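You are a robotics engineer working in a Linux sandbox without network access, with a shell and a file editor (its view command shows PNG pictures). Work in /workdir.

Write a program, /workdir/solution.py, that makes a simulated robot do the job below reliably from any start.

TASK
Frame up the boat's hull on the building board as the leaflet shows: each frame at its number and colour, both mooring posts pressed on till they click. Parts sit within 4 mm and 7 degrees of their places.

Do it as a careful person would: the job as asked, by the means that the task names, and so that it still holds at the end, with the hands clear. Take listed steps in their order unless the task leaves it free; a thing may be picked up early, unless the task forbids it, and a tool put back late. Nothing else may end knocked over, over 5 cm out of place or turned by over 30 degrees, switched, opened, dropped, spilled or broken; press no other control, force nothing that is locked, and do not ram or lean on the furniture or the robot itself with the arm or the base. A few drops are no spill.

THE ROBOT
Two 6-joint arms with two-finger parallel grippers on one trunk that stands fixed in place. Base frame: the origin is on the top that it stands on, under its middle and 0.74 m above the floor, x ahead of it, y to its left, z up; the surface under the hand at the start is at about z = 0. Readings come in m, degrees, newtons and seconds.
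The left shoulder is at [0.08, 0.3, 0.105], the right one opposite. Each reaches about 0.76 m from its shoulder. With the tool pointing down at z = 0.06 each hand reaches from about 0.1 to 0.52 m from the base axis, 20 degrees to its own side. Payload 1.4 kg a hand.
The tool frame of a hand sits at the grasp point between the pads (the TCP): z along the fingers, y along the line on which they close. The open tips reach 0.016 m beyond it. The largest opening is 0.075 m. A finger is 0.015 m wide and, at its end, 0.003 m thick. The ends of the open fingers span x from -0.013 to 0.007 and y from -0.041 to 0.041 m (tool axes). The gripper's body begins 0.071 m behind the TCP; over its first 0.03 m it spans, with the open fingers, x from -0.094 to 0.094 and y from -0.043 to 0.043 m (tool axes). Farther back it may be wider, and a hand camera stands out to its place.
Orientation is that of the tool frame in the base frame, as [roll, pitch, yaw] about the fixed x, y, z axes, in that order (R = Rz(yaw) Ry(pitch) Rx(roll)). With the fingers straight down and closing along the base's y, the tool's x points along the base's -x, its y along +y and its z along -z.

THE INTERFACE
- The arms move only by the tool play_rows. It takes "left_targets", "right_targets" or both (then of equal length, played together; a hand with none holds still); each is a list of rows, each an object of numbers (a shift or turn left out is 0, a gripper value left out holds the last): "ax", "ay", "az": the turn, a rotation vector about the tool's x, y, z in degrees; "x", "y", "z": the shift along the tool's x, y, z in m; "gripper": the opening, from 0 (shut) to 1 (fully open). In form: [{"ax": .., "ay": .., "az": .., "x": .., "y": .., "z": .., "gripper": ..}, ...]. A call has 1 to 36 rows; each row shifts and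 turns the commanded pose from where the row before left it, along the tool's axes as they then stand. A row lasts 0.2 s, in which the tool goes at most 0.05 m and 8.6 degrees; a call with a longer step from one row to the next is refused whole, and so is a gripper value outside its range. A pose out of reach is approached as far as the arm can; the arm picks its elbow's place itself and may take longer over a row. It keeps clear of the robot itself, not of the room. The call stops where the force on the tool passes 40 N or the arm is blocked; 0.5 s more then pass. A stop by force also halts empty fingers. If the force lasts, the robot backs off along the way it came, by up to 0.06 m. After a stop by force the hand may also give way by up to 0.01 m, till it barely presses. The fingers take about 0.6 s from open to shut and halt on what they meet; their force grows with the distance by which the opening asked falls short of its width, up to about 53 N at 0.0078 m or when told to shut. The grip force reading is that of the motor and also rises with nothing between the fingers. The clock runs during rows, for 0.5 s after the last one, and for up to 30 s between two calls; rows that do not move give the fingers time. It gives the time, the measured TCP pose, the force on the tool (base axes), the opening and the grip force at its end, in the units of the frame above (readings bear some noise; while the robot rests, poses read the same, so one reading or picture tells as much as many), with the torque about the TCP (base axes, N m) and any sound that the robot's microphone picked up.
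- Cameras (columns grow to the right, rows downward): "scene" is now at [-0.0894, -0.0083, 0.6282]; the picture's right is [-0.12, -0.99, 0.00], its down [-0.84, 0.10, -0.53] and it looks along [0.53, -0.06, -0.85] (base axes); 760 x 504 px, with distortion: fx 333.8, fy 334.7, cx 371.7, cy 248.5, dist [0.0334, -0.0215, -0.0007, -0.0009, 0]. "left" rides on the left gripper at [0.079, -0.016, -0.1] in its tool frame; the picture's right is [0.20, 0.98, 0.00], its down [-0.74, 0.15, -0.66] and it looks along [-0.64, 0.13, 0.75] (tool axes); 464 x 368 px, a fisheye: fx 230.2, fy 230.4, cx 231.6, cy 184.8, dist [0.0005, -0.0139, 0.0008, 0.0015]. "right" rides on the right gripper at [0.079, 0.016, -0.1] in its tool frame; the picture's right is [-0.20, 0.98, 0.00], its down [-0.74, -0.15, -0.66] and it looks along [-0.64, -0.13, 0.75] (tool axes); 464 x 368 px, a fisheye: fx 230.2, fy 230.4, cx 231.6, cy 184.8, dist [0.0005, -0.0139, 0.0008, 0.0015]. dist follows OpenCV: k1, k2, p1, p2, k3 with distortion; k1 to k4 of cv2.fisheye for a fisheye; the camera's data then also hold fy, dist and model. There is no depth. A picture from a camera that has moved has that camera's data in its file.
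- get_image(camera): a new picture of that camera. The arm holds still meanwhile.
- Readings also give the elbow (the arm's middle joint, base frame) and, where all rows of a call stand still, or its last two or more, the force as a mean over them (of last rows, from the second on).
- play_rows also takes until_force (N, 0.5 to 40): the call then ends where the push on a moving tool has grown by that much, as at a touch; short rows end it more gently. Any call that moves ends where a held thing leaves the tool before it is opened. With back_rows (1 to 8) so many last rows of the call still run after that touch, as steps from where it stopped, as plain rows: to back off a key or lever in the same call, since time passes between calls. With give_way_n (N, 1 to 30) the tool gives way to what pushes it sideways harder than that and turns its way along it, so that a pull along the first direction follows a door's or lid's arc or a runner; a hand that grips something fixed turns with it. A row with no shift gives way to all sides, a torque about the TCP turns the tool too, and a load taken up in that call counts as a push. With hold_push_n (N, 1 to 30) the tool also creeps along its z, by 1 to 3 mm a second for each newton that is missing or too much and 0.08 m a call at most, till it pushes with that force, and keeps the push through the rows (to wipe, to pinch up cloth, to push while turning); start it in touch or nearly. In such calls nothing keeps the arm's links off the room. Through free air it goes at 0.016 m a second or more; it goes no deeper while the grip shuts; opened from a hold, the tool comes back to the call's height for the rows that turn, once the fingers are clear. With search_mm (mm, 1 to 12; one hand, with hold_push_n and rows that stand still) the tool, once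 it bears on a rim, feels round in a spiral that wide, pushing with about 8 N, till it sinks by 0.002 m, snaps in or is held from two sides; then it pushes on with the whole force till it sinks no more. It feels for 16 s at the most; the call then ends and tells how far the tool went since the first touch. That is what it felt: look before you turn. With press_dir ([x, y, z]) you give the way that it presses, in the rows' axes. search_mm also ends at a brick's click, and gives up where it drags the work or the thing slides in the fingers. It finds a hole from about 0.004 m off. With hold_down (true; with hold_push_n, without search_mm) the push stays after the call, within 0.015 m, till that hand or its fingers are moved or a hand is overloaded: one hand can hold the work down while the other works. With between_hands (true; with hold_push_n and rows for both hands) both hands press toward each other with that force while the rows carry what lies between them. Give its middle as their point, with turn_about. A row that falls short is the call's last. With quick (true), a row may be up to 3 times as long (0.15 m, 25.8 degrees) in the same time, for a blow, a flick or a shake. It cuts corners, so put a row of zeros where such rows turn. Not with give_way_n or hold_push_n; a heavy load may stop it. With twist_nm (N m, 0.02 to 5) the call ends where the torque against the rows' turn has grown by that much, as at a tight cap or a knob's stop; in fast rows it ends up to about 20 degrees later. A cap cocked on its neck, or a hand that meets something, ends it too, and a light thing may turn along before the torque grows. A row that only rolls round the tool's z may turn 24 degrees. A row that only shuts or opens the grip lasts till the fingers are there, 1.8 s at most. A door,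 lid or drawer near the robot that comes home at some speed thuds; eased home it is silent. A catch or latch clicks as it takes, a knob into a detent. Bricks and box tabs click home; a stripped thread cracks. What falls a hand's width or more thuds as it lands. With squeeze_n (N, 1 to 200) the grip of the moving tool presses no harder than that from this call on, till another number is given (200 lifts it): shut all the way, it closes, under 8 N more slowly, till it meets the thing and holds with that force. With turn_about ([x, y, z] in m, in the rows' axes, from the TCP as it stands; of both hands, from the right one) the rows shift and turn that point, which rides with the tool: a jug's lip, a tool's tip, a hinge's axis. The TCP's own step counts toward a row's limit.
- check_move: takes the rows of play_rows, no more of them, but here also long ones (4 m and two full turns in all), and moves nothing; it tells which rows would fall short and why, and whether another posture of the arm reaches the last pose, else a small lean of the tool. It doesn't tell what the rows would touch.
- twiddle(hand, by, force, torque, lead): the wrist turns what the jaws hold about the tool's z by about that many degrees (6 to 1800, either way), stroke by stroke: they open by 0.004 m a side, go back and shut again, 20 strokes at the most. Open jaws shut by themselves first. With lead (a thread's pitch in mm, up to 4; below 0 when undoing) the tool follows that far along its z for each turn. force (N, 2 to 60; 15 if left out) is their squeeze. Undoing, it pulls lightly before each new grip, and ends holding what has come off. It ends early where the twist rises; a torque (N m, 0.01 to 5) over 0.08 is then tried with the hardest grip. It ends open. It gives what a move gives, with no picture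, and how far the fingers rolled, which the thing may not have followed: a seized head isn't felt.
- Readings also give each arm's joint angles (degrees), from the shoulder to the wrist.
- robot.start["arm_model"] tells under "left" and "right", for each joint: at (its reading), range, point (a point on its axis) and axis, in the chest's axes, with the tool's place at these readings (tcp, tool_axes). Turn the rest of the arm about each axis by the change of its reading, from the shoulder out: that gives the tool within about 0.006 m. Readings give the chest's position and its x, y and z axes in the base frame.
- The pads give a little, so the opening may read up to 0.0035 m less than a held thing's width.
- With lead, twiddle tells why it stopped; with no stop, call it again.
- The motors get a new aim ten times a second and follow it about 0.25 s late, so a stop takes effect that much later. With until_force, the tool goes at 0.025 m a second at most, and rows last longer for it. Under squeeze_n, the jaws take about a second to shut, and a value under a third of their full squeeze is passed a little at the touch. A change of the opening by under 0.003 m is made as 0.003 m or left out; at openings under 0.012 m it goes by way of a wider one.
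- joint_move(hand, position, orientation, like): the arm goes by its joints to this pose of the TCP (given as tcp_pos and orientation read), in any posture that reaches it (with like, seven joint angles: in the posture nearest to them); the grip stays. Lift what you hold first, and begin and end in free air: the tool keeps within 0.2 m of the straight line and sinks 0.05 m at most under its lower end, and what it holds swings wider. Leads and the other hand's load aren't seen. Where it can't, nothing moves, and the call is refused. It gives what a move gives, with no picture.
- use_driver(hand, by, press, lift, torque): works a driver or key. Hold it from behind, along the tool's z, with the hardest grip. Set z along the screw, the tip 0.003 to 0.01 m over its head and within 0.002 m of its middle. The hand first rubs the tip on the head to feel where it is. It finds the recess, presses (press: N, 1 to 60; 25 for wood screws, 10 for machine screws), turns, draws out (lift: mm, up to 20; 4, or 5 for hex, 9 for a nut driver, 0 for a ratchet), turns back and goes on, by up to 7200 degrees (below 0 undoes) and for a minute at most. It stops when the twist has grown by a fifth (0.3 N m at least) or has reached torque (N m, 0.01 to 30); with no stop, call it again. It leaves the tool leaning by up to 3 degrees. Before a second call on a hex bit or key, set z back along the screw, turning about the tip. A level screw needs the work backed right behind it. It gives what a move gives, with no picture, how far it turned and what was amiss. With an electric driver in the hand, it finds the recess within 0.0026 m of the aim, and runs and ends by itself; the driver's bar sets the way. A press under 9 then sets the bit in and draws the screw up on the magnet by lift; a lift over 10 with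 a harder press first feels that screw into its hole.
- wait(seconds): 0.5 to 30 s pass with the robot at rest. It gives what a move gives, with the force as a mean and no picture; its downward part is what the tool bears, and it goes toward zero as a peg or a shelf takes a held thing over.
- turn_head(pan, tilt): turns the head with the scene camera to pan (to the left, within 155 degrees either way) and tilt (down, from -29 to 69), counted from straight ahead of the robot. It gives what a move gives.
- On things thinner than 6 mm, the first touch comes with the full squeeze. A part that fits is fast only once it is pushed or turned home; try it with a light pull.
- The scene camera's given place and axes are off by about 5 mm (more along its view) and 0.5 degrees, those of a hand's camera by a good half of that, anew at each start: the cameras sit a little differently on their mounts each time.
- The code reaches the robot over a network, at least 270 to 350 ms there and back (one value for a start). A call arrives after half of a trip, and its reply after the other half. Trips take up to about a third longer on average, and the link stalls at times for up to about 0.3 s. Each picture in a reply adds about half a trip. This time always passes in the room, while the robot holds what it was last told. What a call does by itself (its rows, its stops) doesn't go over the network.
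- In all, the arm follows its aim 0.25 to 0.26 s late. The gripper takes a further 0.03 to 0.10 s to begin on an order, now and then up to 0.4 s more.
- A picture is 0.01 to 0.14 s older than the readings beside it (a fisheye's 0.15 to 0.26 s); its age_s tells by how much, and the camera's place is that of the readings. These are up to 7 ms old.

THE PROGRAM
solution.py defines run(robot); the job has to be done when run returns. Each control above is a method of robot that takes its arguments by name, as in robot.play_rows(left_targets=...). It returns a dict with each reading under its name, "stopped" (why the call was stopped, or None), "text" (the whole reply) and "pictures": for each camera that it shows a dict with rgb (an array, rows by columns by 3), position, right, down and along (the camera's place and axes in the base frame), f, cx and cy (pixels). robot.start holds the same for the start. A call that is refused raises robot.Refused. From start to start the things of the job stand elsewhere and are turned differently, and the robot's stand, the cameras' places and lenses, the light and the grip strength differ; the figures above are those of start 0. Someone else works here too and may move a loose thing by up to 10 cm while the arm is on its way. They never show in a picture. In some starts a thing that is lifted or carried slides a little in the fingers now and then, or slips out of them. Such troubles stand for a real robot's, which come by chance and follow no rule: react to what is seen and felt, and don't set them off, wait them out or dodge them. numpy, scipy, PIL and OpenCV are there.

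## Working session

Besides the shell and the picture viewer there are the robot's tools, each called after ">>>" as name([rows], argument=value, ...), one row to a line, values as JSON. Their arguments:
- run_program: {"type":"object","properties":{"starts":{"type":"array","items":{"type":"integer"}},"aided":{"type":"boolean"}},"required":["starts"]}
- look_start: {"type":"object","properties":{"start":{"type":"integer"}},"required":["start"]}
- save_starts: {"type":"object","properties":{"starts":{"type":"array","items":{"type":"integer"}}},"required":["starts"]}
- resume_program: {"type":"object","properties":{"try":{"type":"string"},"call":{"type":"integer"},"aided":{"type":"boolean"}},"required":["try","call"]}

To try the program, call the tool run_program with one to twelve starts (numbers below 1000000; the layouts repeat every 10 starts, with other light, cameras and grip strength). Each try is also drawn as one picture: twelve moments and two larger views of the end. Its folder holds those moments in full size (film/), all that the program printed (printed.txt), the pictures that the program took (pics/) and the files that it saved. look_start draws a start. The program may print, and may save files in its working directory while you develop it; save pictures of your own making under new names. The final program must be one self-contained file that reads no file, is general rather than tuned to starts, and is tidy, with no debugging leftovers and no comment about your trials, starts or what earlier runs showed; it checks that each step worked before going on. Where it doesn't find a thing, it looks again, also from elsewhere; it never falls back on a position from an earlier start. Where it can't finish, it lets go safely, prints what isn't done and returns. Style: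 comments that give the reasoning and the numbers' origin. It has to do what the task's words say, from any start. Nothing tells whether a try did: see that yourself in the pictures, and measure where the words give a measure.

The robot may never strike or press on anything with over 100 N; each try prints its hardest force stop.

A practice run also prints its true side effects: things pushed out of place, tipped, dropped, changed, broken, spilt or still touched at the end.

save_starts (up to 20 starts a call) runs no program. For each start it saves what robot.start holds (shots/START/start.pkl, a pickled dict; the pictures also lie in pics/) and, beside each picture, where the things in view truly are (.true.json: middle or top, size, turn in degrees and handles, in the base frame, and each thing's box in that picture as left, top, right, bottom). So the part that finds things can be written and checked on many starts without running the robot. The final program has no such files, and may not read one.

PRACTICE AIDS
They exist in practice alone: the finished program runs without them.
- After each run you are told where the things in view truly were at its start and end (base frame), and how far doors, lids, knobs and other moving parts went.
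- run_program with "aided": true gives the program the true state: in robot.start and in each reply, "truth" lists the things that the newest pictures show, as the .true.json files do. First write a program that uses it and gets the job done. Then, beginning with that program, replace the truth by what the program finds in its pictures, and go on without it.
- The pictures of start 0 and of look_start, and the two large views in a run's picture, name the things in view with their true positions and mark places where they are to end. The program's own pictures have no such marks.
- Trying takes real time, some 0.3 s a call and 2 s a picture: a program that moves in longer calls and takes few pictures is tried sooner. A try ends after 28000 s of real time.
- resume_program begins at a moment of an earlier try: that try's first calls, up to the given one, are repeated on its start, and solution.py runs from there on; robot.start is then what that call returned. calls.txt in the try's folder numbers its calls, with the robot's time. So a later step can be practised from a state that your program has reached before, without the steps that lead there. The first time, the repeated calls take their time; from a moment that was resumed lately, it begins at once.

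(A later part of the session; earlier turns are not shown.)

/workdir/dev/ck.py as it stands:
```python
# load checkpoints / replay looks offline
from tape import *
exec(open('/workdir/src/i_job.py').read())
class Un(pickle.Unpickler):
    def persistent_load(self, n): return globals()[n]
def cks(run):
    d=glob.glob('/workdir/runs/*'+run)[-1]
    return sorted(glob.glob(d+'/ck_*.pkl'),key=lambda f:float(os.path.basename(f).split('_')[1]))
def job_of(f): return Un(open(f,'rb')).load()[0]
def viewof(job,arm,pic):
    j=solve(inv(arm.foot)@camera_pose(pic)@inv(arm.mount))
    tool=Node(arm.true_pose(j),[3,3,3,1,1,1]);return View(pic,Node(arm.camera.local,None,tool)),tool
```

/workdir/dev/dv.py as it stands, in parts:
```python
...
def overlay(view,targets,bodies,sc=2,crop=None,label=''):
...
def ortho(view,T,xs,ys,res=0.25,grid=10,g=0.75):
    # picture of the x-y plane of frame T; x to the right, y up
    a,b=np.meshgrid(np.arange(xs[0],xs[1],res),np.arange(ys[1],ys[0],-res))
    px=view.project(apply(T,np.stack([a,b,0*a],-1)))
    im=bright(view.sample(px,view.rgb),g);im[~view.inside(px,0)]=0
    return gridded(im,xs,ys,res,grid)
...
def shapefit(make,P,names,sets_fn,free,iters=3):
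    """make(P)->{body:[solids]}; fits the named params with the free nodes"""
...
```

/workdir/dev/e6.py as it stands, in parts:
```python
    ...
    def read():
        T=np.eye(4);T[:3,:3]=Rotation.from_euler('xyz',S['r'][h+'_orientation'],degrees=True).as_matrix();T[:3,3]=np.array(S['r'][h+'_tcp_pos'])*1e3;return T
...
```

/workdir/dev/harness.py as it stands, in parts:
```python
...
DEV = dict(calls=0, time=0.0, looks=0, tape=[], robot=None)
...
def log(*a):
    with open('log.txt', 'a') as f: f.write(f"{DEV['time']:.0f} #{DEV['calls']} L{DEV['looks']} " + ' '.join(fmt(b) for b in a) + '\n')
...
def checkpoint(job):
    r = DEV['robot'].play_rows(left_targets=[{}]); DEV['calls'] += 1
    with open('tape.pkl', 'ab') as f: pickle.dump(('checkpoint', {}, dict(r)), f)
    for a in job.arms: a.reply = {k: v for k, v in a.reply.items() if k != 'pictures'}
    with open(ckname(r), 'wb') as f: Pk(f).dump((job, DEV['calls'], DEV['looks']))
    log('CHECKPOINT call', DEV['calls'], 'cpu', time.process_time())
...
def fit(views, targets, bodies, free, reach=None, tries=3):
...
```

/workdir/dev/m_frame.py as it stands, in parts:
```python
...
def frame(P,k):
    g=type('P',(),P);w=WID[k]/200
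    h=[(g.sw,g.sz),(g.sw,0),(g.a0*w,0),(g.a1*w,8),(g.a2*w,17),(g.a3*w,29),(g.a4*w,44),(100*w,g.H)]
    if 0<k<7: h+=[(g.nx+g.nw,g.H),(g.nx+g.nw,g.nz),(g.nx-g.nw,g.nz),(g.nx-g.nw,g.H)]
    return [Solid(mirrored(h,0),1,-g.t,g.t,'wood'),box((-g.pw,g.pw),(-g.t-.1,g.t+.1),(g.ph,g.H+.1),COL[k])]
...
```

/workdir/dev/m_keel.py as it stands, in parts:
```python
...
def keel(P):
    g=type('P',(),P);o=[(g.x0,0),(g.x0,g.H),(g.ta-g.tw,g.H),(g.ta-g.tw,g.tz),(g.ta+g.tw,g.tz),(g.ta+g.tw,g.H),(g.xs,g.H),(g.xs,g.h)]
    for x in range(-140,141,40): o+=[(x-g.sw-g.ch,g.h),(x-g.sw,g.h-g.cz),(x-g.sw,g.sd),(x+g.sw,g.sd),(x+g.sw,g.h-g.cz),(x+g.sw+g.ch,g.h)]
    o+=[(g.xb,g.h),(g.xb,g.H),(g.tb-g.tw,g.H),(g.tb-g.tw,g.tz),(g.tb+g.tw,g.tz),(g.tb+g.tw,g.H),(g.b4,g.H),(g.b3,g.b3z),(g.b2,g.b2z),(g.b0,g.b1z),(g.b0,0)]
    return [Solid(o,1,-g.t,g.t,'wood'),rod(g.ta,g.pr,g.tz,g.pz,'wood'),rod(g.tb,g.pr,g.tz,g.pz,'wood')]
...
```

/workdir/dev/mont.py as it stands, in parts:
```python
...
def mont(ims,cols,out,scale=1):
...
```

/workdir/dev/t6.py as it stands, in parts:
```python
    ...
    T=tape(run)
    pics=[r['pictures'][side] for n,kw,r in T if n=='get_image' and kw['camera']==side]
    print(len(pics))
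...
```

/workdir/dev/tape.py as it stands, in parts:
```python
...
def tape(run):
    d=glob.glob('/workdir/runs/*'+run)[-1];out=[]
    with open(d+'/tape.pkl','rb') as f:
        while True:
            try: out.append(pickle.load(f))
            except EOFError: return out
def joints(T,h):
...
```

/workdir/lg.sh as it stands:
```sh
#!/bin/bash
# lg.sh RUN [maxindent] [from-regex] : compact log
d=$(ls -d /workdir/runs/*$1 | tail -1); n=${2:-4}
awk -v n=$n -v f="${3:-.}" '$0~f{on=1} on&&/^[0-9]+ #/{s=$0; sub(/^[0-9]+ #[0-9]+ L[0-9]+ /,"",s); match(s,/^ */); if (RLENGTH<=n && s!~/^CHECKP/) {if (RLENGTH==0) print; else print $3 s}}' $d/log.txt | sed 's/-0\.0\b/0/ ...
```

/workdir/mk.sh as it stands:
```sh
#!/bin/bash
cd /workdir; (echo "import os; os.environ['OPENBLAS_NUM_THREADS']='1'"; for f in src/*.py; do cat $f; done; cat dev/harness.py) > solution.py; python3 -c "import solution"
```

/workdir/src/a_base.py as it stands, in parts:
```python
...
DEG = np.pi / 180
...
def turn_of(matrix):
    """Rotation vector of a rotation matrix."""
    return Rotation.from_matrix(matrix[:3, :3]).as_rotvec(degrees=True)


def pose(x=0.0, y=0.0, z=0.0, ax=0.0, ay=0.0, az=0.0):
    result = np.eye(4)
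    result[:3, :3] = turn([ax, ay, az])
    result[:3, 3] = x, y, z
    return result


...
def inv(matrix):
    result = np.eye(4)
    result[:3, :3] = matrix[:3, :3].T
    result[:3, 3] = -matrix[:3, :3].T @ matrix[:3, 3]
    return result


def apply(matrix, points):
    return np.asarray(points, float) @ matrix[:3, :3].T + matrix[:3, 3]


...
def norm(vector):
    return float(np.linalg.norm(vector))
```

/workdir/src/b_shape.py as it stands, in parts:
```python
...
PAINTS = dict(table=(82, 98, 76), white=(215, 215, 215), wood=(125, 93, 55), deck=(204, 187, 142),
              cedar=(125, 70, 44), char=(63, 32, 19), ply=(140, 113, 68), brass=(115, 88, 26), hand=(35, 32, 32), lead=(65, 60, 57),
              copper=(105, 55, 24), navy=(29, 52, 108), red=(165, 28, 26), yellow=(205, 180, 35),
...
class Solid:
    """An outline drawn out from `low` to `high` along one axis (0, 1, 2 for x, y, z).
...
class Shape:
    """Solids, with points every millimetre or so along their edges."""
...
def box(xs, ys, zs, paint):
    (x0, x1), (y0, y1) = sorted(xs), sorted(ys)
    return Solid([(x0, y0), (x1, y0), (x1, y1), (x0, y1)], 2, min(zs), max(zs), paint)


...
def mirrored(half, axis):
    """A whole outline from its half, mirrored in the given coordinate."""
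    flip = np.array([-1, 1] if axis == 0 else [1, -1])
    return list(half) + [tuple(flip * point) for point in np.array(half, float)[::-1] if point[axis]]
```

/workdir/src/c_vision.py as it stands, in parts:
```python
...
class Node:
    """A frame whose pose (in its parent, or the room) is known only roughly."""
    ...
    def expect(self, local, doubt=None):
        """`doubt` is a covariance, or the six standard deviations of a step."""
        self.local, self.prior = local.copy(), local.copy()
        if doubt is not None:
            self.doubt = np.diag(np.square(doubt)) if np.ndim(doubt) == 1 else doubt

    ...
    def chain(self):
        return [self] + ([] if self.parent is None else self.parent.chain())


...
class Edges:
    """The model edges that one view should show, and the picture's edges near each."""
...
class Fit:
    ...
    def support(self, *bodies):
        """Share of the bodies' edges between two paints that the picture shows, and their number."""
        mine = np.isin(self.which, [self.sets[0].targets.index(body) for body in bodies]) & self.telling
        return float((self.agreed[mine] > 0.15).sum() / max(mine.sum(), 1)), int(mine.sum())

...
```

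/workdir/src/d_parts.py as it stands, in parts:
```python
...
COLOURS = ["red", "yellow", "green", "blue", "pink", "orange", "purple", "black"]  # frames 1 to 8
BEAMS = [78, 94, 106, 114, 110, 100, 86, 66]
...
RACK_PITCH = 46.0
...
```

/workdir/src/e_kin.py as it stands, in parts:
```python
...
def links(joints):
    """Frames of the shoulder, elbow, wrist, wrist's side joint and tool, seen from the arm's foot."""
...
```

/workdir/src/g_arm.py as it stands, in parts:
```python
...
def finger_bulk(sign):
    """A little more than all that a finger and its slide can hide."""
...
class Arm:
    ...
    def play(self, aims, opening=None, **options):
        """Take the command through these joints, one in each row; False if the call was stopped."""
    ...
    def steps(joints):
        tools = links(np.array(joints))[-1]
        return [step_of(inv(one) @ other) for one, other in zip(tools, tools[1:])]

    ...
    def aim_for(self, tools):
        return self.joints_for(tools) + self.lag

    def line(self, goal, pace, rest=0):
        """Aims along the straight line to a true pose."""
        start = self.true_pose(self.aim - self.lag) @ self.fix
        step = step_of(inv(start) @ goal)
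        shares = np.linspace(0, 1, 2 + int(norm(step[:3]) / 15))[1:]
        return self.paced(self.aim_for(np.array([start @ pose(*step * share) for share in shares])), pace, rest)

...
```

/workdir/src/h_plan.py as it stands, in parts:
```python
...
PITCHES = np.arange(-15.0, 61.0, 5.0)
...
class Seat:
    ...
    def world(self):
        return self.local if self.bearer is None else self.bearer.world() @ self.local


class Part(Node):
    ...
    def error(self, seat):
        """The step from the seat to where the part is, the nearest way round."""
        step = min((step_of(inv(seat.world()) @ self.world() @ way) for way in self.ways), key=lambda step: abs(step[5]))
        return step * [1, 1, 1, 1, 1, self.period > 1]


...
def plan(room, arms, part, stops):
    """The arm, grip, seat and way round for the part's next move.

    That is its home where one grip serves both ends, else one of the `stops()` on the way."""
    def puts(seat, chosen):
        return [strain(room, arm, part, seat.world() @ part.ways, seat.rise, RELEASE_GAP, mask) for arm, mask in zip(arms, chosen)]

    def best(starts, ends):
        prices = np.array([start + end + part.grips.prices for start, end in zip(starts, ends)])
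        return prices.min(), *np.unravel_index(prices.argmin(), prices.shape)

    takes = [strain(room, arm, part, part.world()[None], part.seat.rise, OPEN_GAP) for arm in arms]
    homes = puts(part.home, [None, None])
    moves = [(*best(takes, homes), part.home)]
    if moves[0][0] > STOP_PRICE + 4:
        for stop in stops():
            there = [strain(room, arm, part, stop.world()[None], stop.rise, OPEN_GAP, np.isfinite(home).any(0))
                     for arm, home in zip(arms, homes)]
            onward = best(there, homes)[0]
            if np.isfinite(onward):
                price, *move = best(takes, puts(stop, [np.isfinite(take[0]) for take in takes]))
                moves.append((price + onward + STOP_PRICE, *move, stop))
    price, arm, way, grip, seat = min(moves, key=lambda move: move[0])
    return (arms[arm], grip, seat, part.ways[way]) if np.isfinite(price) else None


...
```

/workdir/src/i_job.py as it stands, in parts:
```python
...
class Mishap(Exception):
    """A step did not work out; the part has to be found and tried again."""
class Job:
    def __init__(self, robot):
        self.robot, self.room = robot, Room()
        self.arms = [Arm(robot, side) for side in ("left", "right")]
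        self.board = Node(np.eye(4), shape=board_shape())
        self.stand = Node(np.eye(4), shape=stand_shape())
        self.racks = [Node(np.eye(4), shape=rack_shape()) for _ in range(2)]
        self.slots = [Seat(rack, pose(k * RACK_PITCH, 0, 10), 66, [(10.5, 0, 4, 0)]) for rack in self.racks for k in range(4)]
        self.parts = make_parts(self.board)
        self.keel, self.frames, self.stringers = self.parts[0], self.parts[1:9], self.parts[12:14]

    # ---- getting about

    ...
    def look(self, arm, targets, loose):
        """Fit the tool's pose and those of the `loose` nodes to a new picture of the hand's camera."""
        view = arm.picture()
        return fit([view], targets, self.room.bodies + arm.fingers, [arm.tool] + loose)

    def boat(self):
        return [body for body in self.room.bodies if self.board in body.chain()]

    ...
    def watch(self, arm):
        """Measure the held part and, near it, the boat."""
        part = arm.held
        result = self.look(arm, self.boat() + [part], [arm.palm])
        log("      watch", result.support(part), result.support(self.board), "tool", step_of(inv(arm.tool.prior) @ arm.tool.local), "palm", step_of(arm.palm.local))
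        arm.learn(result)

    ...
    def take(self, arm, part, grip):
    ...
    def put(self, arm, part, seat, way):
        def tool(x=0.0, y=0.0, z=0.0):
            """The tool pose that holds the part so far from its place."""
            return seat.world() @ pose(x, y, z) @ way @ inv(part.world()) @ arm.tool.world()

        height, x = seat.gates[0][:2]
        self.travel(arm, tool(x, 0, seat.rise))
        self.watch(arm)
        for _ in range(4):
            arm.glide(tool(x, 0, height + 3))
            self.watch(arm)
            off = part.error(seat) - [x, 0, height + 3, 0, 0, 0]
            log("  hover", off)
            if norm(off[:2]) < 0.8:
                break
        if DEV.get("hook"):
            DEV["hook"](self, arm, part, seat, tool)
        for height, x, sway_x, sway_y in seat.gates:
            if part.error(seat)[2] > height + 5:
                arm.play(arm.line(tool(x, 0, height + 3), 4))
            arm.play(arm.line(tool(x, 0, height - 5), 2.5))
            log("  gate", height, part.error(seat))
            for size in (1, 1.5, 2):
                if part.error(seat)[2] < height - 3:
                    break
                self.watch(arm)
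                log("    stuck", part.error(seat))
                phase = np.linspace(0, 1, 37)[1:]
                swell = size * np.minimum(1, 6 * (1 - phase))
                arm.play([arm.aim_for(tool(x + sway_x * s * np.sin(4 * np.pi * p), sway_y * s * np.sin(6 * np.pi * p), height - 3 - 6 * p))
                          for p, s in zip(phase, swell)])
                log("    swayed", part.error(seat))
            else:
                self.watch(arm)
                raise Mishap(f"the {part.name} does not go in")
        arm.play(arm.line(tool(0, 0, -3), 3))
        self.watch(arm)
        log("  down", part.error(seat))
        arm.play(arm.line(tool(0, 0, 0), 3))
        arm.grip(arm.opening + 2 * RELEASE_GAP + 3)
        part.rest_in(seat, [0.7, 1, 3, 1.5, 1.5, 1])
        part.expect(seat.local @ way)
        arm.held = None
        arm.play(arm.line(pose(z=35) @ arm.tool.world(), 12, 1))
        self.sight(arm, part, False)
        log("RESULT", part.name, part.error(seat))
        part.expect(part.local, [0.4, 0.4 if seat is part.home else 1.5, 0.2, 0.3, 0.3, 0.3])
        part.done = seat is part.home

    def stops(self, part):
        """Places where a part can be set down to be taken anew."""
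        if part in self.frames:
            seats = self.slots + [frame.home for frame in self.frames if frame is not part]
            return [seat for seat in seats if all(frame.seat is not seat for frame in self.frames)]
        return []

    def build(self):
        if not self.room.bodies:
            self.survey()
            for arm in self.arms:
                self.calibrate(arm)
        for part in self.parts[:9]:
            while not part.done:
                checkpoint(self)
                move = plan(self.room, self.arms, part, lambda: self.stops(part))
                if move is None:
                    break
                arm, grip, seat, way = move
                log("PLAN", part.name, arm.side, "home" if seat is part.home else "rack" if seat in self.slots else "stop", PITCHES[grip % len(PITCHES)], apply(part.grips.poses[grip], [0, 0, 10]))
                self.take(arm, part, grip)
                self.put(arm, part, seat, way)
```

View /workdir/tmp/a.png

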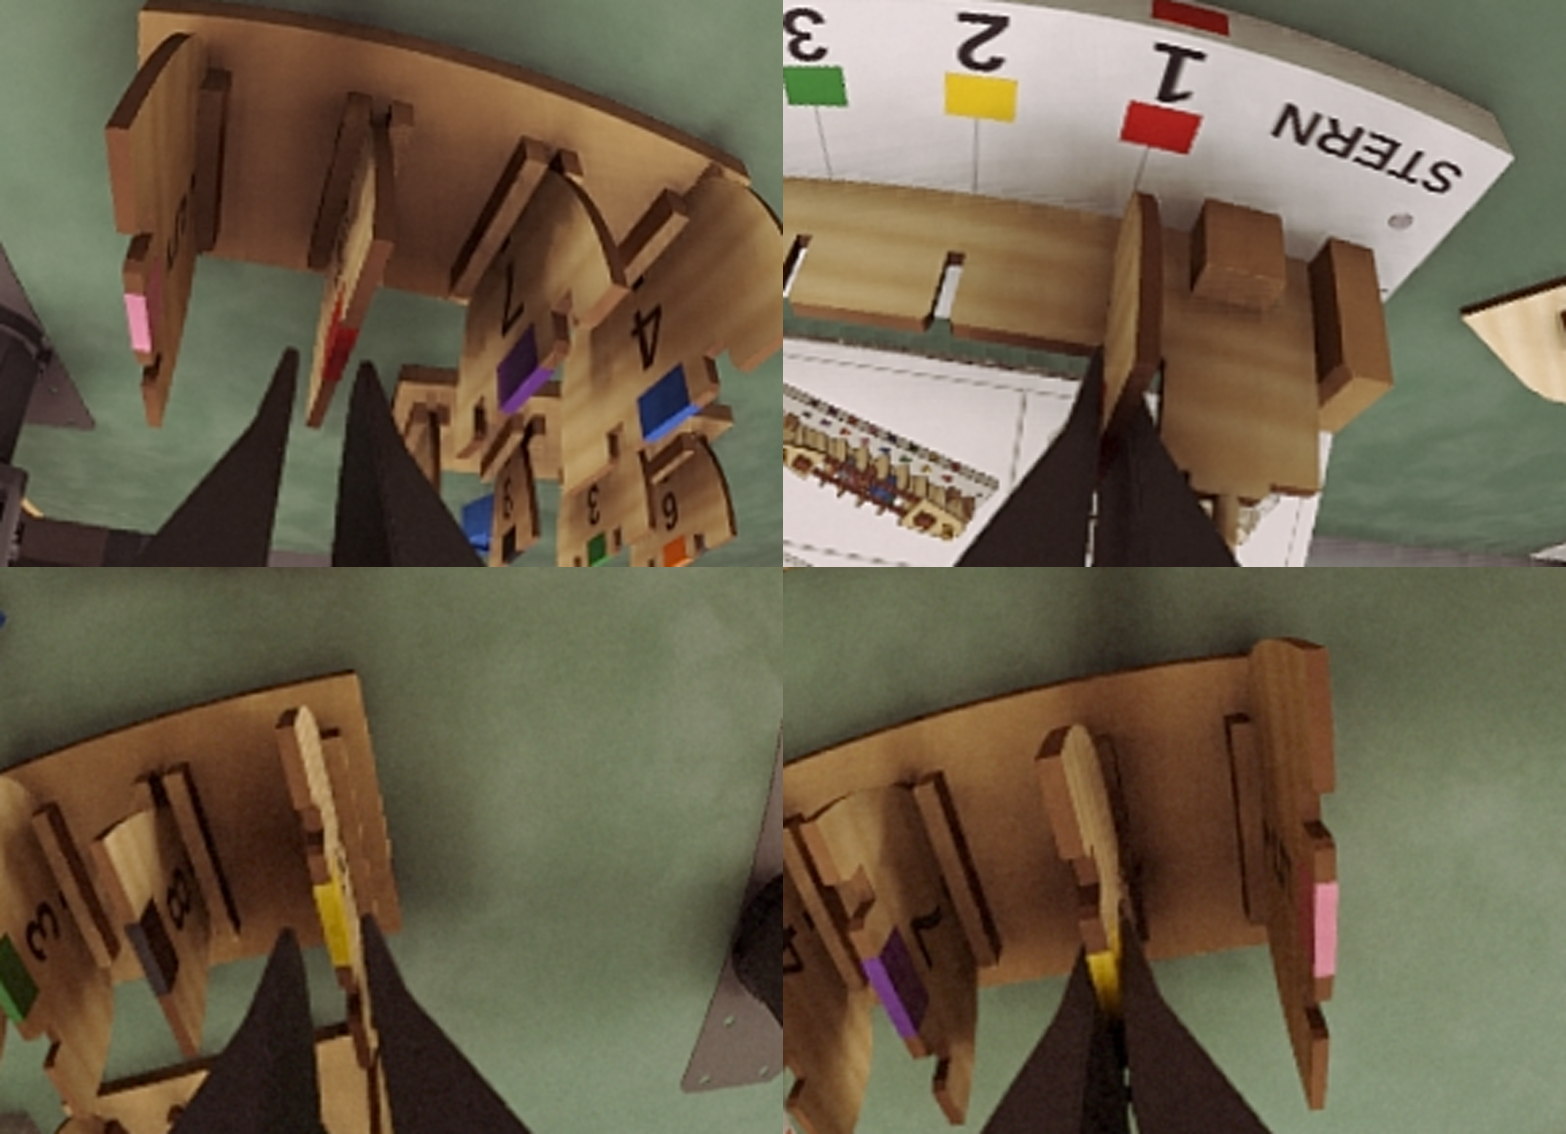

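```bash
cd /workdir && python3 - <<'E'
p='src/b_shape.py';s=open(p).read()
s=s.replace("char=(63, 32, 19)","char=(88, 50, 29)")
open(p,'w').write(s)
p='src/h_plan.py';s=open(p).read()
s=s.replace('''    price, arm, way, grip, seat = min(moves, key=lambda move: move[0])
    return (arms[arm], grip, seat, part.ways[way]) if np.isfinite(price) else None''','''    price, arm, way, grip, seat = min(moves, key=lambda move: move[0])
    return (arms[arm], grip, seat, part.ways[way], price) if np.isfinite(price) else None''')
open(p,'w').write(s)
p='src/i_job.py';s=open(p).read()
s=s.replace("pose(k * RACK_PITCH, 0, 10), 66, [(10.5, 0, 4, 0)])","pose(k * RACK_PITCH, 0, 10), 66)")
s=s.replace('''        result = self.look(arm, self.boat() + [part], [arm.palm])''','''        result = self.look(arm, self.boat() + [part], [arm.palm] + [self.keel] * self.keel.done)''')
a=s.index('        for height, x, sway_x, sway_y in seat.gates:');b=s.index('        arm.play(arm.line(tool(0, 0, -3), 3))')
s=s[:a]+'''        for height, x, sway_x, sway_y in seat.gates:
            if part.error(seat)[2] > height + 5:
                arm.play(arm.line(tool(x, 0, height + 3), 4))
            arm.play(arm.line(tool(x, 0, height - 6), 2.5))
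            log("  gate", height, part.error(seat))
            for size in (1, 1.5, 2, 0):
                if part.error(seat)[2] < height - 3:
                    break
                self.watch(arm)
                if part.error(seat)[2] < height - 2:
                    break
                log("    stuck", part.error(seat))
                if not size:
                    raise Mishap(f"the {part.name} does not go in")
                phase = np.linspace(0, 1, 37)[1:]
                swell = size * np.minimum(1, 6 * (1 - phase))
                arm.play([arm.aim_for(tool(x + sway_x * s * np.sin(4 * np.pi * p), sway_y * s * np.sin(6 * np.pi * p), height - 3 - 6 * p))
                          for p, s in zip(phase, swell)])
                log("    swayed", part.error(seat))
'''+s[b:]
s=s.replace('''        part.expect(part.local, [0.4, 0.4 if seat is part.home else 1.5, 0.2, 0.3, 0.3, 0.3])
''','''        part.expect(seat.local @ way, [0.4, 0.4, 0.2, 0.5, 0.1, 0.15] if part is self.keel else [0.3, 0.3, 0.2, 0.3, 0.3, 1.5])
''')
s=s.replace("seats = self.slots + [frame.home","seats = [frame.home")
a=s.index('        for part in self.parts[:9]:')
s=s[:a]+'''        for group in self.steps[:DEV.get("steps", 2)]:
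            while not all(part.done for part in group):
                checkpoint(self)
                moves = {part: plan(self.room, self.arms, part, lambda: self.stops(part)) for part in group if not part.done}
                moves = {part: move for part, move in moves.items() if move}
                # A part that is on its way goes on; otherwise the hardest goes first, while there is room.
                part = max(moves, key=lambda part: moves[part][4] + 100 * (part.seat.bearer is self.keel))
                arm, grip, seat, way, price = moves[part]
                log("PLAN", part.name, arm.side, "home" if seat is part.home else "stop", PITCHES[grip % len(PITCHES)], apply(part.grips.poses[grip], [0, 0, 10]), price)
                self.take(arm, part, grip)
                self.put(arm, part, seat, way)


'''
s=s.replace('''self.parts[12:14]
''','''self.parts[12:14]
        self.steps = [self.parts[first:last] for first, last in ((0, 1), (1, 9), (9, 12), (12, 14), (14, 16), (16, 18))]
''',1)
s=s.replace("if norm(off[:2]) < 0.8:","if norm(off[:2]) < 1.0:")
open(p,'w').write(s)
E
./mk.sh
```

```text
(no output)
```

>>> run_program(starts=[14,12], aided=true)

```text
start 14: the program ran to its end; ended at 281 s after 140 calls; force stops 0; side effects: hf frame3 is still touched; picture: runs/017_start14/film.png
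truly, at the start (base frame, m): plywood keel middle [0.274, 0.208, 0.049], turned -90.0 degrees; hull frame middle [0.182, -0.176, 0.04], turned -96.0 degrees; hull frame middle [0.228, -0.181, 0.04], turned -96.0 degrees; hull frame middle [0.274, -0.186, 0.04], turned -96.0 degrees; hull frame middle [0.32, -0.191, 0.04], turned -96.0 degrees; hull frame middle [0.278, -0.333, 0.04], turned -87.0 degrees; hull frame middle [0.324, -0.331, 0.04], turned -87.0 degrees; hull frame middle [0.369, -0.329, 0.04], turned -87.0 degrees; hull frame middle [0.415, -0.326, 0.04], turned -87.0 degrees; motor bed middle [0.3, -0.508, 0.016], turned -77.0 degrees; servo bed middle [0.356, -0.45, 0.016], turned -111.0 degrees; ballast saddle middle [0.515, -0.454, 0.012], turned -84.0 degrees; deck stringer middle [0.195, 0.211, 0.023], turned -90.0 degrees; deck stringer middle [0.235, 0.205, 0.023], turned -90.0 degrees; pointed foredeck middle [0.614, -0.318, 0.008], turned -91.0 degrees; rounded afterdeck middle [0.493, 0.331, 0.008], turned -125.0 degrees
truly, at the end (base frame, m): plywood keel middle [0.488, -0.008, 0.059], turned -90.0 degrees; hull frame middle [0.182, -0.176, 0.04], turned -96.0 degrees; hull frame middle [0.228, -0.181, 0.04], turned -96.0 degrees; hull frame middle [0.274, -0.186, 0.04], turned -96.0 degrees; hull frame middle [0.32, -0.191, 0.04], turned -96.0 degrees; hull frame middle [0.488, 0.101, 0.054], turned 0.0 degrees; hull frame middle [0.329, -0.331, 0.04], turned -87.0 degrees; hull frame middle [0.497, 0.061, 0.069], turned -1.0 degrees; hull frame middle [0.421, -0.326, 0.04], turned -87.0 degrees; motor bed middle [0.3, -0.508, 0.016], turned -77.0 degrees; servo bed middle [0.356, -0.45, 0.016], turned -111.0 degrees; ballast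 saddle middle [0.515, -0.454, 0.012], turned -84.0 degrees; deck stringer middle [0.195, 0.211, 0.023], turned -90.0 degrees; deck stringer middle [0.235, 0.205, 0.023], turned -90.0 degrees; pointed foredeck middle [0.614, -0.318, 0.008], turned -91.0 degrees; rounded afterdeck middle [0.493, 0.331, 0.008], turned -125.0 degrees
CRASH Mishap('the frame 3 does not go in')

start 12: the program ran to its end; ended at 196 s after 82 calls; force stops 0; side effects: hf frame2 is still touched; picture: runs/017_start12/film.png
truly, at the start (base frame, m): plywood keel middle [0.356, 0.266, 0.049], turned -100.0 degrees; hull frame middle [0.239, -0.227, 0.04], turned -76.0 degrees; hull frame middle [0.284, -0.217, 0.04], turned -76.0 degrees; hull frame middle [0.328, -0.206, 0.04], turned -76.0 degrees; hull frame middle [0.373, -0.195, 0.04], turned -76.0 degrees; hull frame middle [0.258, -0.358, 0.04], turned -84.0 degrees; hull frame middle [0.304, -0.353, 0.04], turned -84.0 degrees; hull frame middle [0.35, -0.348, 0.04], turned -84.0 degrees; hull frame middle [0.396, -0.343, 0.04], turned -84.0 degrees; motor bed middle [0.27, -0.457, 0.016], turned -94.0 degrees; servo bed middle [0.375, -0.444, 0.016], turned -54.0 degrees; ballast saddle middle [0.449, -0.504, 0.012], turned -119.0 degrees; deck stringer middle [0.279, 0.283, 0.023], turned -100.0 degrees; deck stringer middle [0.318, 0.27, 0.023], turned -100.0 degrees; pointed foredeck middle [0.582, -0.337, 0.008], turned -85.0 degrees; rounded afterdeck middle [0.518, 0.318, 0.008], turned -54.0 degrees
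truly, at the end (base frame, m): plywood keel middle [0.489, -0.008, 0.059], turned -90.0 degrees; hull frame middle [0.239, -0.227, 0.04], turned -76.0 degrees; hull frame middle [0.284, -0.217, 0.04], turned -76.0 degrees; hull frame middle [0.328, -0.206, 0.04], turned -76.0 degrees; hull frame middle [0.373, -0.195, 0.04], turned -76.0 degrees; hull frame middle [0.496, -0.019, 0.069], turned 0.0 degrees; hull frame middle [0.307, -0.353, 0.04], turned -84.0 degrees; hull frame middle [0.353, -0.348, 0.04], turned -84.0 degrees; hull frame middle [0.399, -0.343, 0.04], turned -84.0 degrees; motor bed middle [0.27, -0.457, 0.016], turned -94.0 degrees; servo bed middle [0.375, -0.444, 0.016], turned -54.0 degrees; ballast saddle middle [0.449, -0.504, 0.012], turned -119.0 degrees; deck stringer middle [0.28, 0.283, 0.023], turned -100.0 degrees; deck stringer middle [0.318, 0.27, 0.023], turned -100.0 degrees; pointed foredeck middle [0.582, -0.337, 0.008], turned -85.0 degrees; rounded afterdeck middle [0.518, 0.318, 0.008], turned -54.0 degrees
CRASH Mishap('the frame 2 does not go in')
```

```bash
cd /workdir && ./lg.sh 017_start14 4 'PLAN frame 2' | grep -v over; ./lg.sh 017_start12 6 'PLAN frame' | cut -c1-140
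```

```text
105 #52 L24 PLAN frame 2 right stop 35.00 [0 -7.6 46.9] 15.51
124 #60 L27 closed 3.40 off [-0.1 -1.2 -0.2 0.1 0.2 -0.1]
L31 gate 34 [0.4 -1.3 26.8 -0.1 0.1 -0.2]
L31 gate 20 [-0.1 -0.6 14.7 0 0.2 -0.1]
L31 gate 14 [0.6 -0.8 8.8 0 0.1 -0.2]
L32 down [-0.1 -1.7 0.4 0.4 0.2 -0.2]
153 #79 L33 RESULT frame 2 [-0.1 -1.1 0.4 -0.4 -0.1 2.7]
153 #80 L33 PLAN frame 2 left home 40.00 [0 -7.4 47.1] 2.50
183 #92 L37 closed 3.40 off [1.6 1.9 -0.1 0.1 0.2 0.3]
L40 gate 34 [0.6 -0.4 27.8 -0.1 -0.2 -0.2]
L40 gate 20 [0.8 -0.7 13.6 -0.1 -0.2 -0.2]
L40 gate 14 [0.1 -1.1 7.3 -0.2 -0.1 -0.1]
L41 down [0.1 -1.7 -0.4 -0.3 0.2 -0.2]
208 #109 L42 RESULT frame 2 [0.16 -0.90 0.14 -0.21 0.19 -0.56]
208 #110 L42 PLAN frame 3 right home 45.00 [0 -7.4 47.2] 4.88
231 #120 L45 closed 3.40 off [-0.1 -1.7 -0.1 0.1 0.1 0.1]
L49 gate 34 [0.2 -0.8 28.6 -0.4 -0.2 -0.1]
L49 gate 20 [0.5 -0.4 13.5 -0.1 -0.1 -0.3]
L49 gate 14 [1.2 1.0 12.5 0.7 0.1 -0.5]
L50 stuck [-0.1 0.7 12.6 0.9 0.3 -0.4]
L50 swayed [-1.3 5.5 13.3 2.0 0.5 -0.9]
L51 stuck [-0.1 5.9 12.9 1.7 0.5 -0.7]
L51 swayed [-0.6 4.6 12.8 1.9 0.2 -0.7]
L52 stuck [-0.2 4.9 12.9 1.9 0.2 -0.7]
L52 swayed [1.0 6.5 13.7 2.2 0.2 -1.0]
L53 stuck [0 6.6 12.9 1.0 0.1 -0.8]
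280 #140 L53 CRASH Traceback (most recent call last):
123 #54 L24 PLAN frame 2 right stop 30.00 [0 -7.7 46.7] 13.99
L25 sight frame 2 (0.94,120) (0.90,617) [-2.0 -0.1 0 0 0 0.4] [0.00 0.34 -0.00 -0.04 0.00 -0.19]
L26 sight frame 2 (0.97,125) (0.89,621) [-0.01 0.35 0.00 -0.00 0.00 0.17] [0.04 0.47 0.01 0.09 -0.04 -0.20]
L26 over [-0.4 -2.1 0.9]
L27 sight frame 2 (0.92,122) (0.87,630) [0.10 0.12 0.00 -0.00 0.00 -0.01] [0.07 0.64 0.01 0.12 -0.02 -0.16]
L27 over [-0.61 -0.11 0.54]
148 #64 L27 closed 3.40 off [-0.74 -0.63 -0.10 0.12 0.12 0.45]
L28 watch (0.97,118) (0.99,228) tool [2.5 1.1 0.3 0.3 0.1 -0.2] palm [0.20 0.09 -0.18 -0.02 0.38 -0.04]
L29 watch (0.95,115) (0.98,278) tool [-0.8 -1.1 1.1 0.1 -0.1 0.1] palm [0.34 0.06 -0.31 -0.10 0.33 0.08]
L29 hover [3.5 2.2 -2.1 -0.4 -0.2 -0.5]
L30 watch (0.96,114) (0.99,290) tool [0.30 0.14 0.17 -0.05 0.06 -0.08] palm [0.32 0.05 -0.43 -0.06 0.30 0.09]
L30 hover [-0.41 -0.72 0.10 -0.07 0.08 0.19]
L30 gate 34 [0.3 -0.6 27.9 -0.2 0 0.2]
L30 gate 20 [0.7 -1.0 14.3 -0.1 -0.1 -0.3]
L30 gate 14 [0.1 -0.2 12.8 0.4 0.2 -0.3]
L31 watch (0.97,99) (0.98,205) tool [-0.86 0.06 -0.79 -0.05 -0.14 0.04] palm [0.43 0.03 -0.31 -0.14 0.42 0.16]
L31 stuck [-0.5 0.2 14.5 1.0 0.4 -0.4]
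L31 swayed [-0.8 5.6 13.7 1.8 0.4 -0.7]
L32 watch (1.00,101) (0.98,192) tool [-0.86 -0.59 -0.29 0.07 -0.10 0.04] palm [0.39 0.06 -0.38 -0.10 0.37 0.08]
L32 stuck [-0.4 6.3 14.9 1.4 0.2 -0.7]
L32 swayed [0.1 6.2 13.9 2.1 0.2 -0.6]
L33 watch (0.99,100) (0.99,191) tool [0.10 0.51 -0.45 -0.04 0.01 -0.06] palm [0.37 0.06 -0.32 -0.02 0.40 0.01]
L33 stuck [-0.4 6.1 14.9 2.2 0.1 -0.6]
L33 swayed [0 6.9 14.5 2.4 0.1 -0.5]
L34 watch (1.00,99) (0.99,189) tool [0.10 0.19 0.10 0.01 0.00 -0.07] palm [0.52 0.06 -0.31 -0.09 0.67 0.08]
L34 stuck [-0.5 6.5 14.8 2.1 0.2 -0.6]
196 #82 L34 CRASH Traceback (most recent call last):
```

```bash
cd /workdir/dev && cat > t7.py <<'E'
from tape import *
def jac(q):
    T=links(q)[-1];J=np.zeros((6,6))
    for j in range(6):
        d=np.zeros(6);d[j]=0.01;U=links(q+d)[-1]
        J[:3,j]=(U[:3,3]-T[:3,3])/0.01/DEG/1e3;J[3:,j]=turn_of(U@inv(T))/0.01
    return J
for h in ('left','right'):
  X=[];Y=[];Q=[]
  for run in ('015_start12','015_start14','016_start12','016_start14','017_start12','017_start14'):
    T=tape(run)
    for o in joints(T,h):
        if o[1]=='pic' or o[0]<5: continue
        r=T[o[0]][2];w=np.concatenate([r[h+'_force'],r[h+'_wrist_torque']])
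        X.append(o[3]-o[2]);Y.append(jac(o[3]).T@w);Q.append(o[3])
  X,Y,Q=map(np.array,(X,Y,Q));ok=np.abs(X).max(1)<4;X,Y,Q=X[ok],Y[ok],Q[ok]
  print(h,len(X))
  for j in range(6):
    A=np.stack([X[:,j]*DEG,np.ones(len(X))],1);c=np.linalg.lstsq(A,Y[:,j],rcond=None)[0]
    print(j,'K',c.round(2),'corr',np.corrcoef(X[:,j],Y[:,j])[0,1].round(2),'sd lag',X[:,j].std().round(2),'sd tau',Y[:,j].std().round(2),'pct',np.percentile(Y[:,j],[10,50,90]).round(2))
E
python3 t7.py
```

```text
left 184
0 K [-9.68  0.02] corr -0.07 sd lag 0.15 sd tau 0.35 pct [-0.45  0.04  0.39]
1 K [ 9.28 -0.15] corr 0.07 sd lag 0.41 sd tau 0.9 pct [-0.86 -0.15  0.68]
2 K [22.16 -0.21] corr 0.24 sd lag 0.62 sd tau 0.99 pct [-1.36 -0.27  1.22]
3 K [-24.15   0.17] corr -0.36 sd lag 0.62 sd tau 0.73 pct [-1.14 -0.06  0.98]
4 K [3.25 0.  ] corr 0.19 sd lag 0.39 sd tau 0.12 pct [-0.12  0.03  0.17]
5 K [ 2.43 -0.  ] corr 0.19 sd lag 0.41 sd tau 0.09 pct [-0.11  0.01  0.12]
right 212
0 K [12.92  0.03] corr 0.1 sd lag 0.18 sd tau 0.41 pct [-0.52  0.    0.56]
1 K [62.88 -0.27] corr 0.38 sd lag 0.4 sd tau 1.16 pct [-1.36 -0.14  0.76]
2 K [49.03 -0.18] corr 0.29 sd lag 0.48 sd tau 1.43 pct [-1.51 -0.18  1.27]
3 K [-17.1    0.16] corr -0.25 sd lag 0.66 sd tau 0.78 pct [-1.19  0.01  1.05]
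4 K [ 6.68 -0.04] corr 0.37 sd lag 0.46 sd tau 0.15 pct [-0.16 -0.    0.18]
5 K [ 3.86 -0.01] corr 0.27 sd lag 0.44 sd tau 0.11 pct [-0.13  0.01  0.16]
```

```bash
cd /workdir/dev && cat > t8.py <<'E'
from tape import *
exec(open('t7.py').read().split('for h in')[0].split('from tape import *')[1])
for run,h,a,b in (('017_start12','right',70,82),('017_start14','right',130,140),('016_start12','right',106,114),('015_start14','right',43,51)):
    T=tape(run)
    for o in joints(T,h):
        if o[1]=='pic' or not a<=o[0]<=b: continue
        r=T[o[0]][2];w=np.concatenate([r[h+'_force'],r[h+'_wrist_torque']])
        print(o[0],o[1],'lag',(o[3]-o[2]).round(1),'tau',(jac(o[3]).T@w).round(1),'F',w[:3],'d',o[4].round(1))
    print(o[2].round(0))
E
python3 t8.py
```

```text
70 9 lag [-0.2  0.5 -0.4  1.   0.7  0.7] tau [ 0.7 -0.4 -1.2 -1.2  0.2 -0.1] F [3.5 3.8 1. ] d [-1.7 -2.  -3.3]
72 4 lag [-0.2  0.5 -0.6  1.2  0.7  0.8] tau [ 0.7 -0.7 -1.3 -1.1  0.2 -0.1] F [2.8 3.5 1.5] d [-2.  -2.2 -3.3]
73 2 lag [-0.2  0.6 -0.6  1.2  0.5  0.4] tau [-0.2 -0.3 -1.3 -1.3 -0.  -0.1] F [4.8 2.8 0.8] d [-1.6 -2.3 -3.3]
74 4 lag [-0.2  0.4 -0.4  1.2  0.4  0.3] tau [ 0.4 -0.5 -1.3 -1.1  0.1 -0.1] F [3.7 3.4 1.1] d [-2.4 -2.6 -2.8]
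75 3 lag [-0.1 -0.1 -0.5  1.3  0.3  0.3] tau [ 0.8 -3.  -2.4 -0.8  0.2 -0.1] F [1.  2.4 6.3] d [-2.3 -2.2  1.9]
77 36 lag [-0.1 -0.3 -0.7  0.4 -0.5  0.2] tau [ 0.1 -2.5 -1.7 -0.3 -0.1  0. ] F [0.1 0.2 5.3] d [ 2.  -1.5  6.1]
79 36 lag [-0.1 -0.5 -0.4  0.1 -0.7  0.4] tau [-0.7 -1.7 -0.2  0.8 -0.4  0.2] F [-3.1 -3.7  3.7] d [ 2.4 -2.2  6.4]
81 36 lag [-0.1 -0.6 -0.2 -0.2 -0.9  0.6] tau [-0.8 -1.4 -0.1  0.8 -0.4  0.2] F [-2.6 -3.5  3.1] d [ 2.8 -2.1  7. ]Traceback (most recent call last):
  File "/workdir/dev/t8.py", line 9, in <module>
    print(o[2].round(0))
          ^^^^^^^^^^
AttributeError: 'NoneType' object has no attribute 'round'
```

```bash
cd /workdir/dev && cat > t9.py <<'E'
from ck import *
def replay(run,ck,side,lo,hi):
    T=tape(run);job=job_of(cks(run)[ck]);arm=job.arms[side=='right']
    return job,arm,[viewof(job,arm,r['pictures'][side]) for i,(n,kw,r) in enumerate(T) if n=='get_image' and kw['camera']==side and lo<=i<=hi]
ims=[]
job,arm,V=replay('017_start14',-1,'right',122,131)
f=job.frames[1];B=[job.board,job.keel,f]
for v,tool in V[:2]:
    r=fit([v],[job.board,job.keel],B,[tool]);print(r.support(job.board),apply(inv(f.home.world())@v.node.world(),[0,0,0]))
    ims.append(ortho(v,f.home.world()@pose(2)@YZ,(-65,65),(-10,66),0.17))
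job,arm,V=replay('016_start14',1,'left',54,64)
R=[r for r in job.racks if r is job.frames[0].seat.bearer][0];fam=[b for b in job.room.bodies if R in b.chain()]
v,tool=V[0];tool.doubt=np.diag([8,8,4,2,2,2.])**2
r=fit([v],fam,fam,[tool]);print(r.support(R))
for k in (6,3):
    f=job.frames[k];e=apply(inv(f.world())@v.node.world(),[0,0,0]);print(e)
    ims.append(ortho(v,f.world()@pose(2*np.sign(e[0]))@YZ,(-65,65),(-10,66),0.17))
mont(ims,2,'/workdir/tmp/a.png',1)
E
python3 t9.py
```

```text
(0.9888268156424581, 179) [  29.07 -128.11  137.66]
(0.991869918699187, 123) [  30.43 -123.18   99.42]
(0.9786096256684492, 187)
[  62.48 -121.15  151.86]
[ 108.48 -121.15  151.86]
```

View /workdir/tmp/a.png

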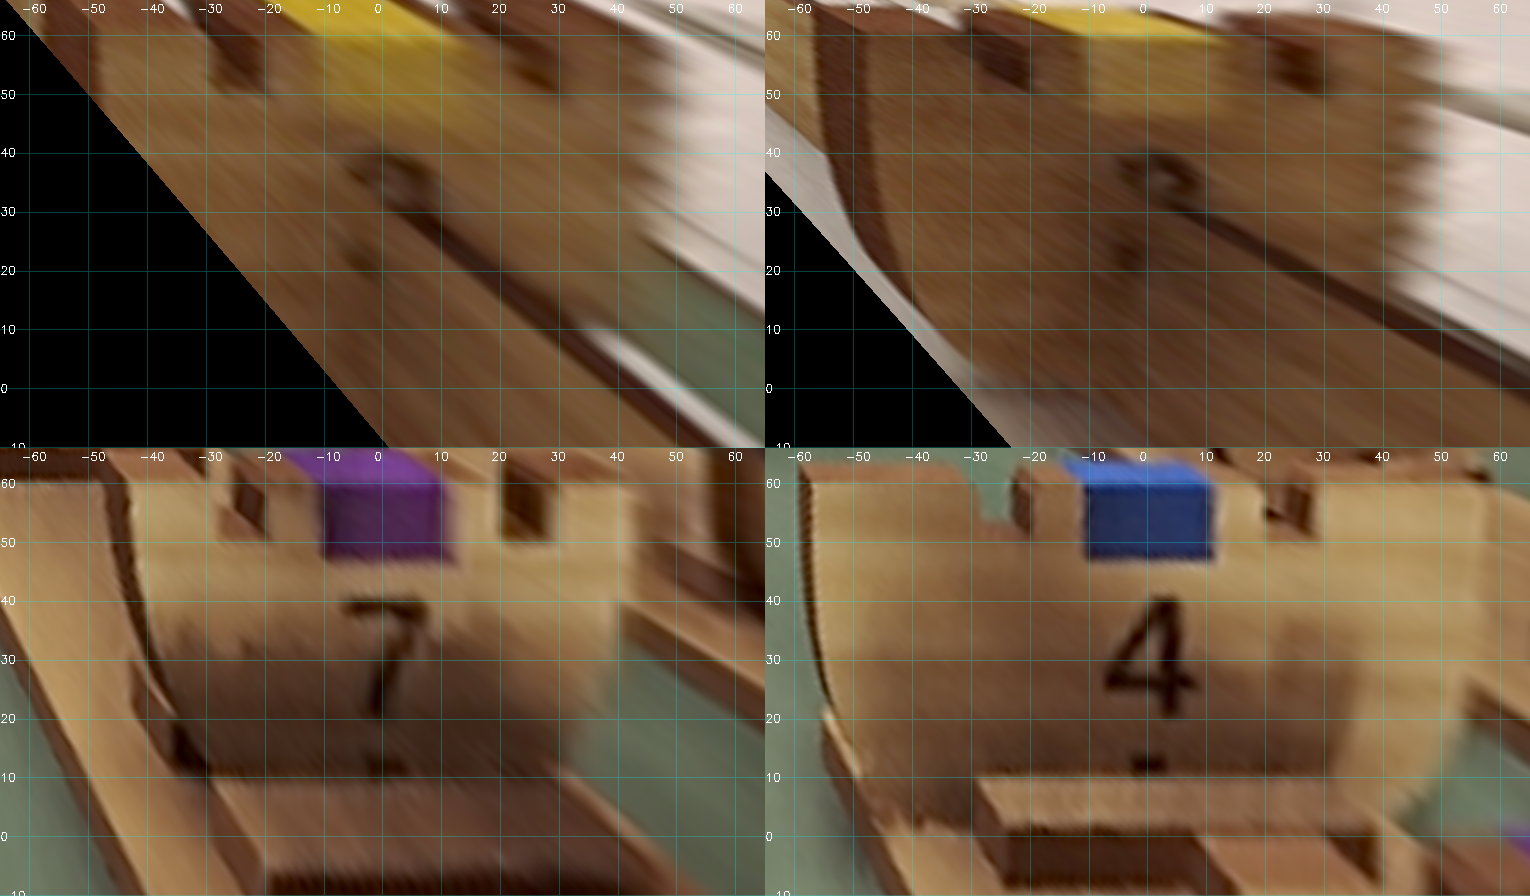

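```bash
cd /workdir/dev && cat > t10.py <<'E'
from ck import *
def flare(k,n,m):
    a=np.array([0.0,8,20,35,50,65,78,90])*DEG
    return [(BEAMS[k]/2*np.sin(t)**(2/n),60-60*np.cos(t)**(2/m)) for t in a[1:-1]]+[(BEAMS[k]/2,60)]
def solids(k,n,m):
    half=[(3.3,14),(3.3,0)]+flare(k,n,m)
    if 0<k<7: half+=[(28.9,60),(28.9,50),(19.1,50),(19.1,60)]
    return [Solid(mirrored(half,0),0,-2,2,'ply','char'),box((-2.1,2.1),(-11,11),(47,60.1),COLOURS[k])]
N0=[2.7,3.3,4,4.3,4,3.3,2.7,2.3]
out={k:[] for k in range(8)};ims=[]
for run,ck,side,lo,hi in (('016_start14',1,'left',54,64),('016_start12',1,'left',56,64),('015_start12',3,'right',92,100),('015_start12',4,'right',120,128),('017_start14',1,'right',53,59),('017_start14',3,'right',111,119),('017_start12',1,'right',55,63)):
    T=tape(run);job=job_of(cks(run)[ck]);arm=job.arms[side=='right']
    V=[viewof(job,arm,r['pictures'][side]) for i,(n,kw,r) in enumerate(T) if n=='get_image' and kw['camera']==side and lo<=i<=hi][:2]
    for k,f in enumerate(job.frames): f.shape=Shape(solids(k,N0[k],N0[k]))
    R=min(job.racks,key=lambda r:norm(apply(r.world(),[69,0,0])[:2]-V[0][1].local[:2,3]));fam=[b for b in job.room.bodies if R in b.chain()]
    fr=[f for f in job.frames if f in fam]
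    for v,tool in V:
        tool.doubt=np.diag([8,8,4,2,2,2.])**2
        fing=[Node(pose(0,s*6.8,16,s*2.5)@pose(z=-16),None,tool,finger_bulk(s)) for s in (1,-1)];v.fing=fing
        r=fit([v],fam,fam+fing,[tool]);tool.expect(tool.local,[1,1,1,.3,.3,.3])
    for f in fr: f.expect(f.seat.local,[.4,.3,.1,.2,.3,.4])
    P={f'n{job.frames.index(f)}':N0[job.frames.index(f)] for f in fr}
    def make(P): return {job.frames[int(n[1])]:solids(int(n[1]),v,v) for n,v in P.items()}
    print(run,side,end=' ')
    shapefit(make,P,list(P),lambda:[Edges(v,fam,fam+v.fing,4,2) for v,t in V],[t for v,t in V]+fr,3)
    ims.append(overlay(V[1][0],fam,fam+V[1][0].fing,3)[:700,150:1250])
mont([ims[0],ims[4]],1,'/workdir/tmp/a.png',1)
E
python3 t10.py
```

```text
016_start14 left n0=2.53(0.07), n3=3.74(0.07), n4=3.42(0.07), n6=2.25(0.03)
016_start12 left n0=2.55(0.06), n3=3.78(0.06), n4=3.42(0.06), n6=2.21(0.03)
015_start12 right n1=2.93(0.05), n2=3.62(0.08), n5=3.08(0.05), n7=1.92(0.03)
015_start12 right n3=3.70(0.08), n4=3.73(0.15), n6=2.23(0.04)
017_start14 right n1=3.14(0.06), n2=3.45(0.05), n5=3.08(0.11), n7=1.98(0.04)
017_start14 right n2=3.64(0.07), n5=2.94(0.05), n7=1.92(0.03)
017_start12 right n1=2.98(0.06), n2=3.45(0.06), n5=3.09(0.13), n7=1.91(0.03)
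```

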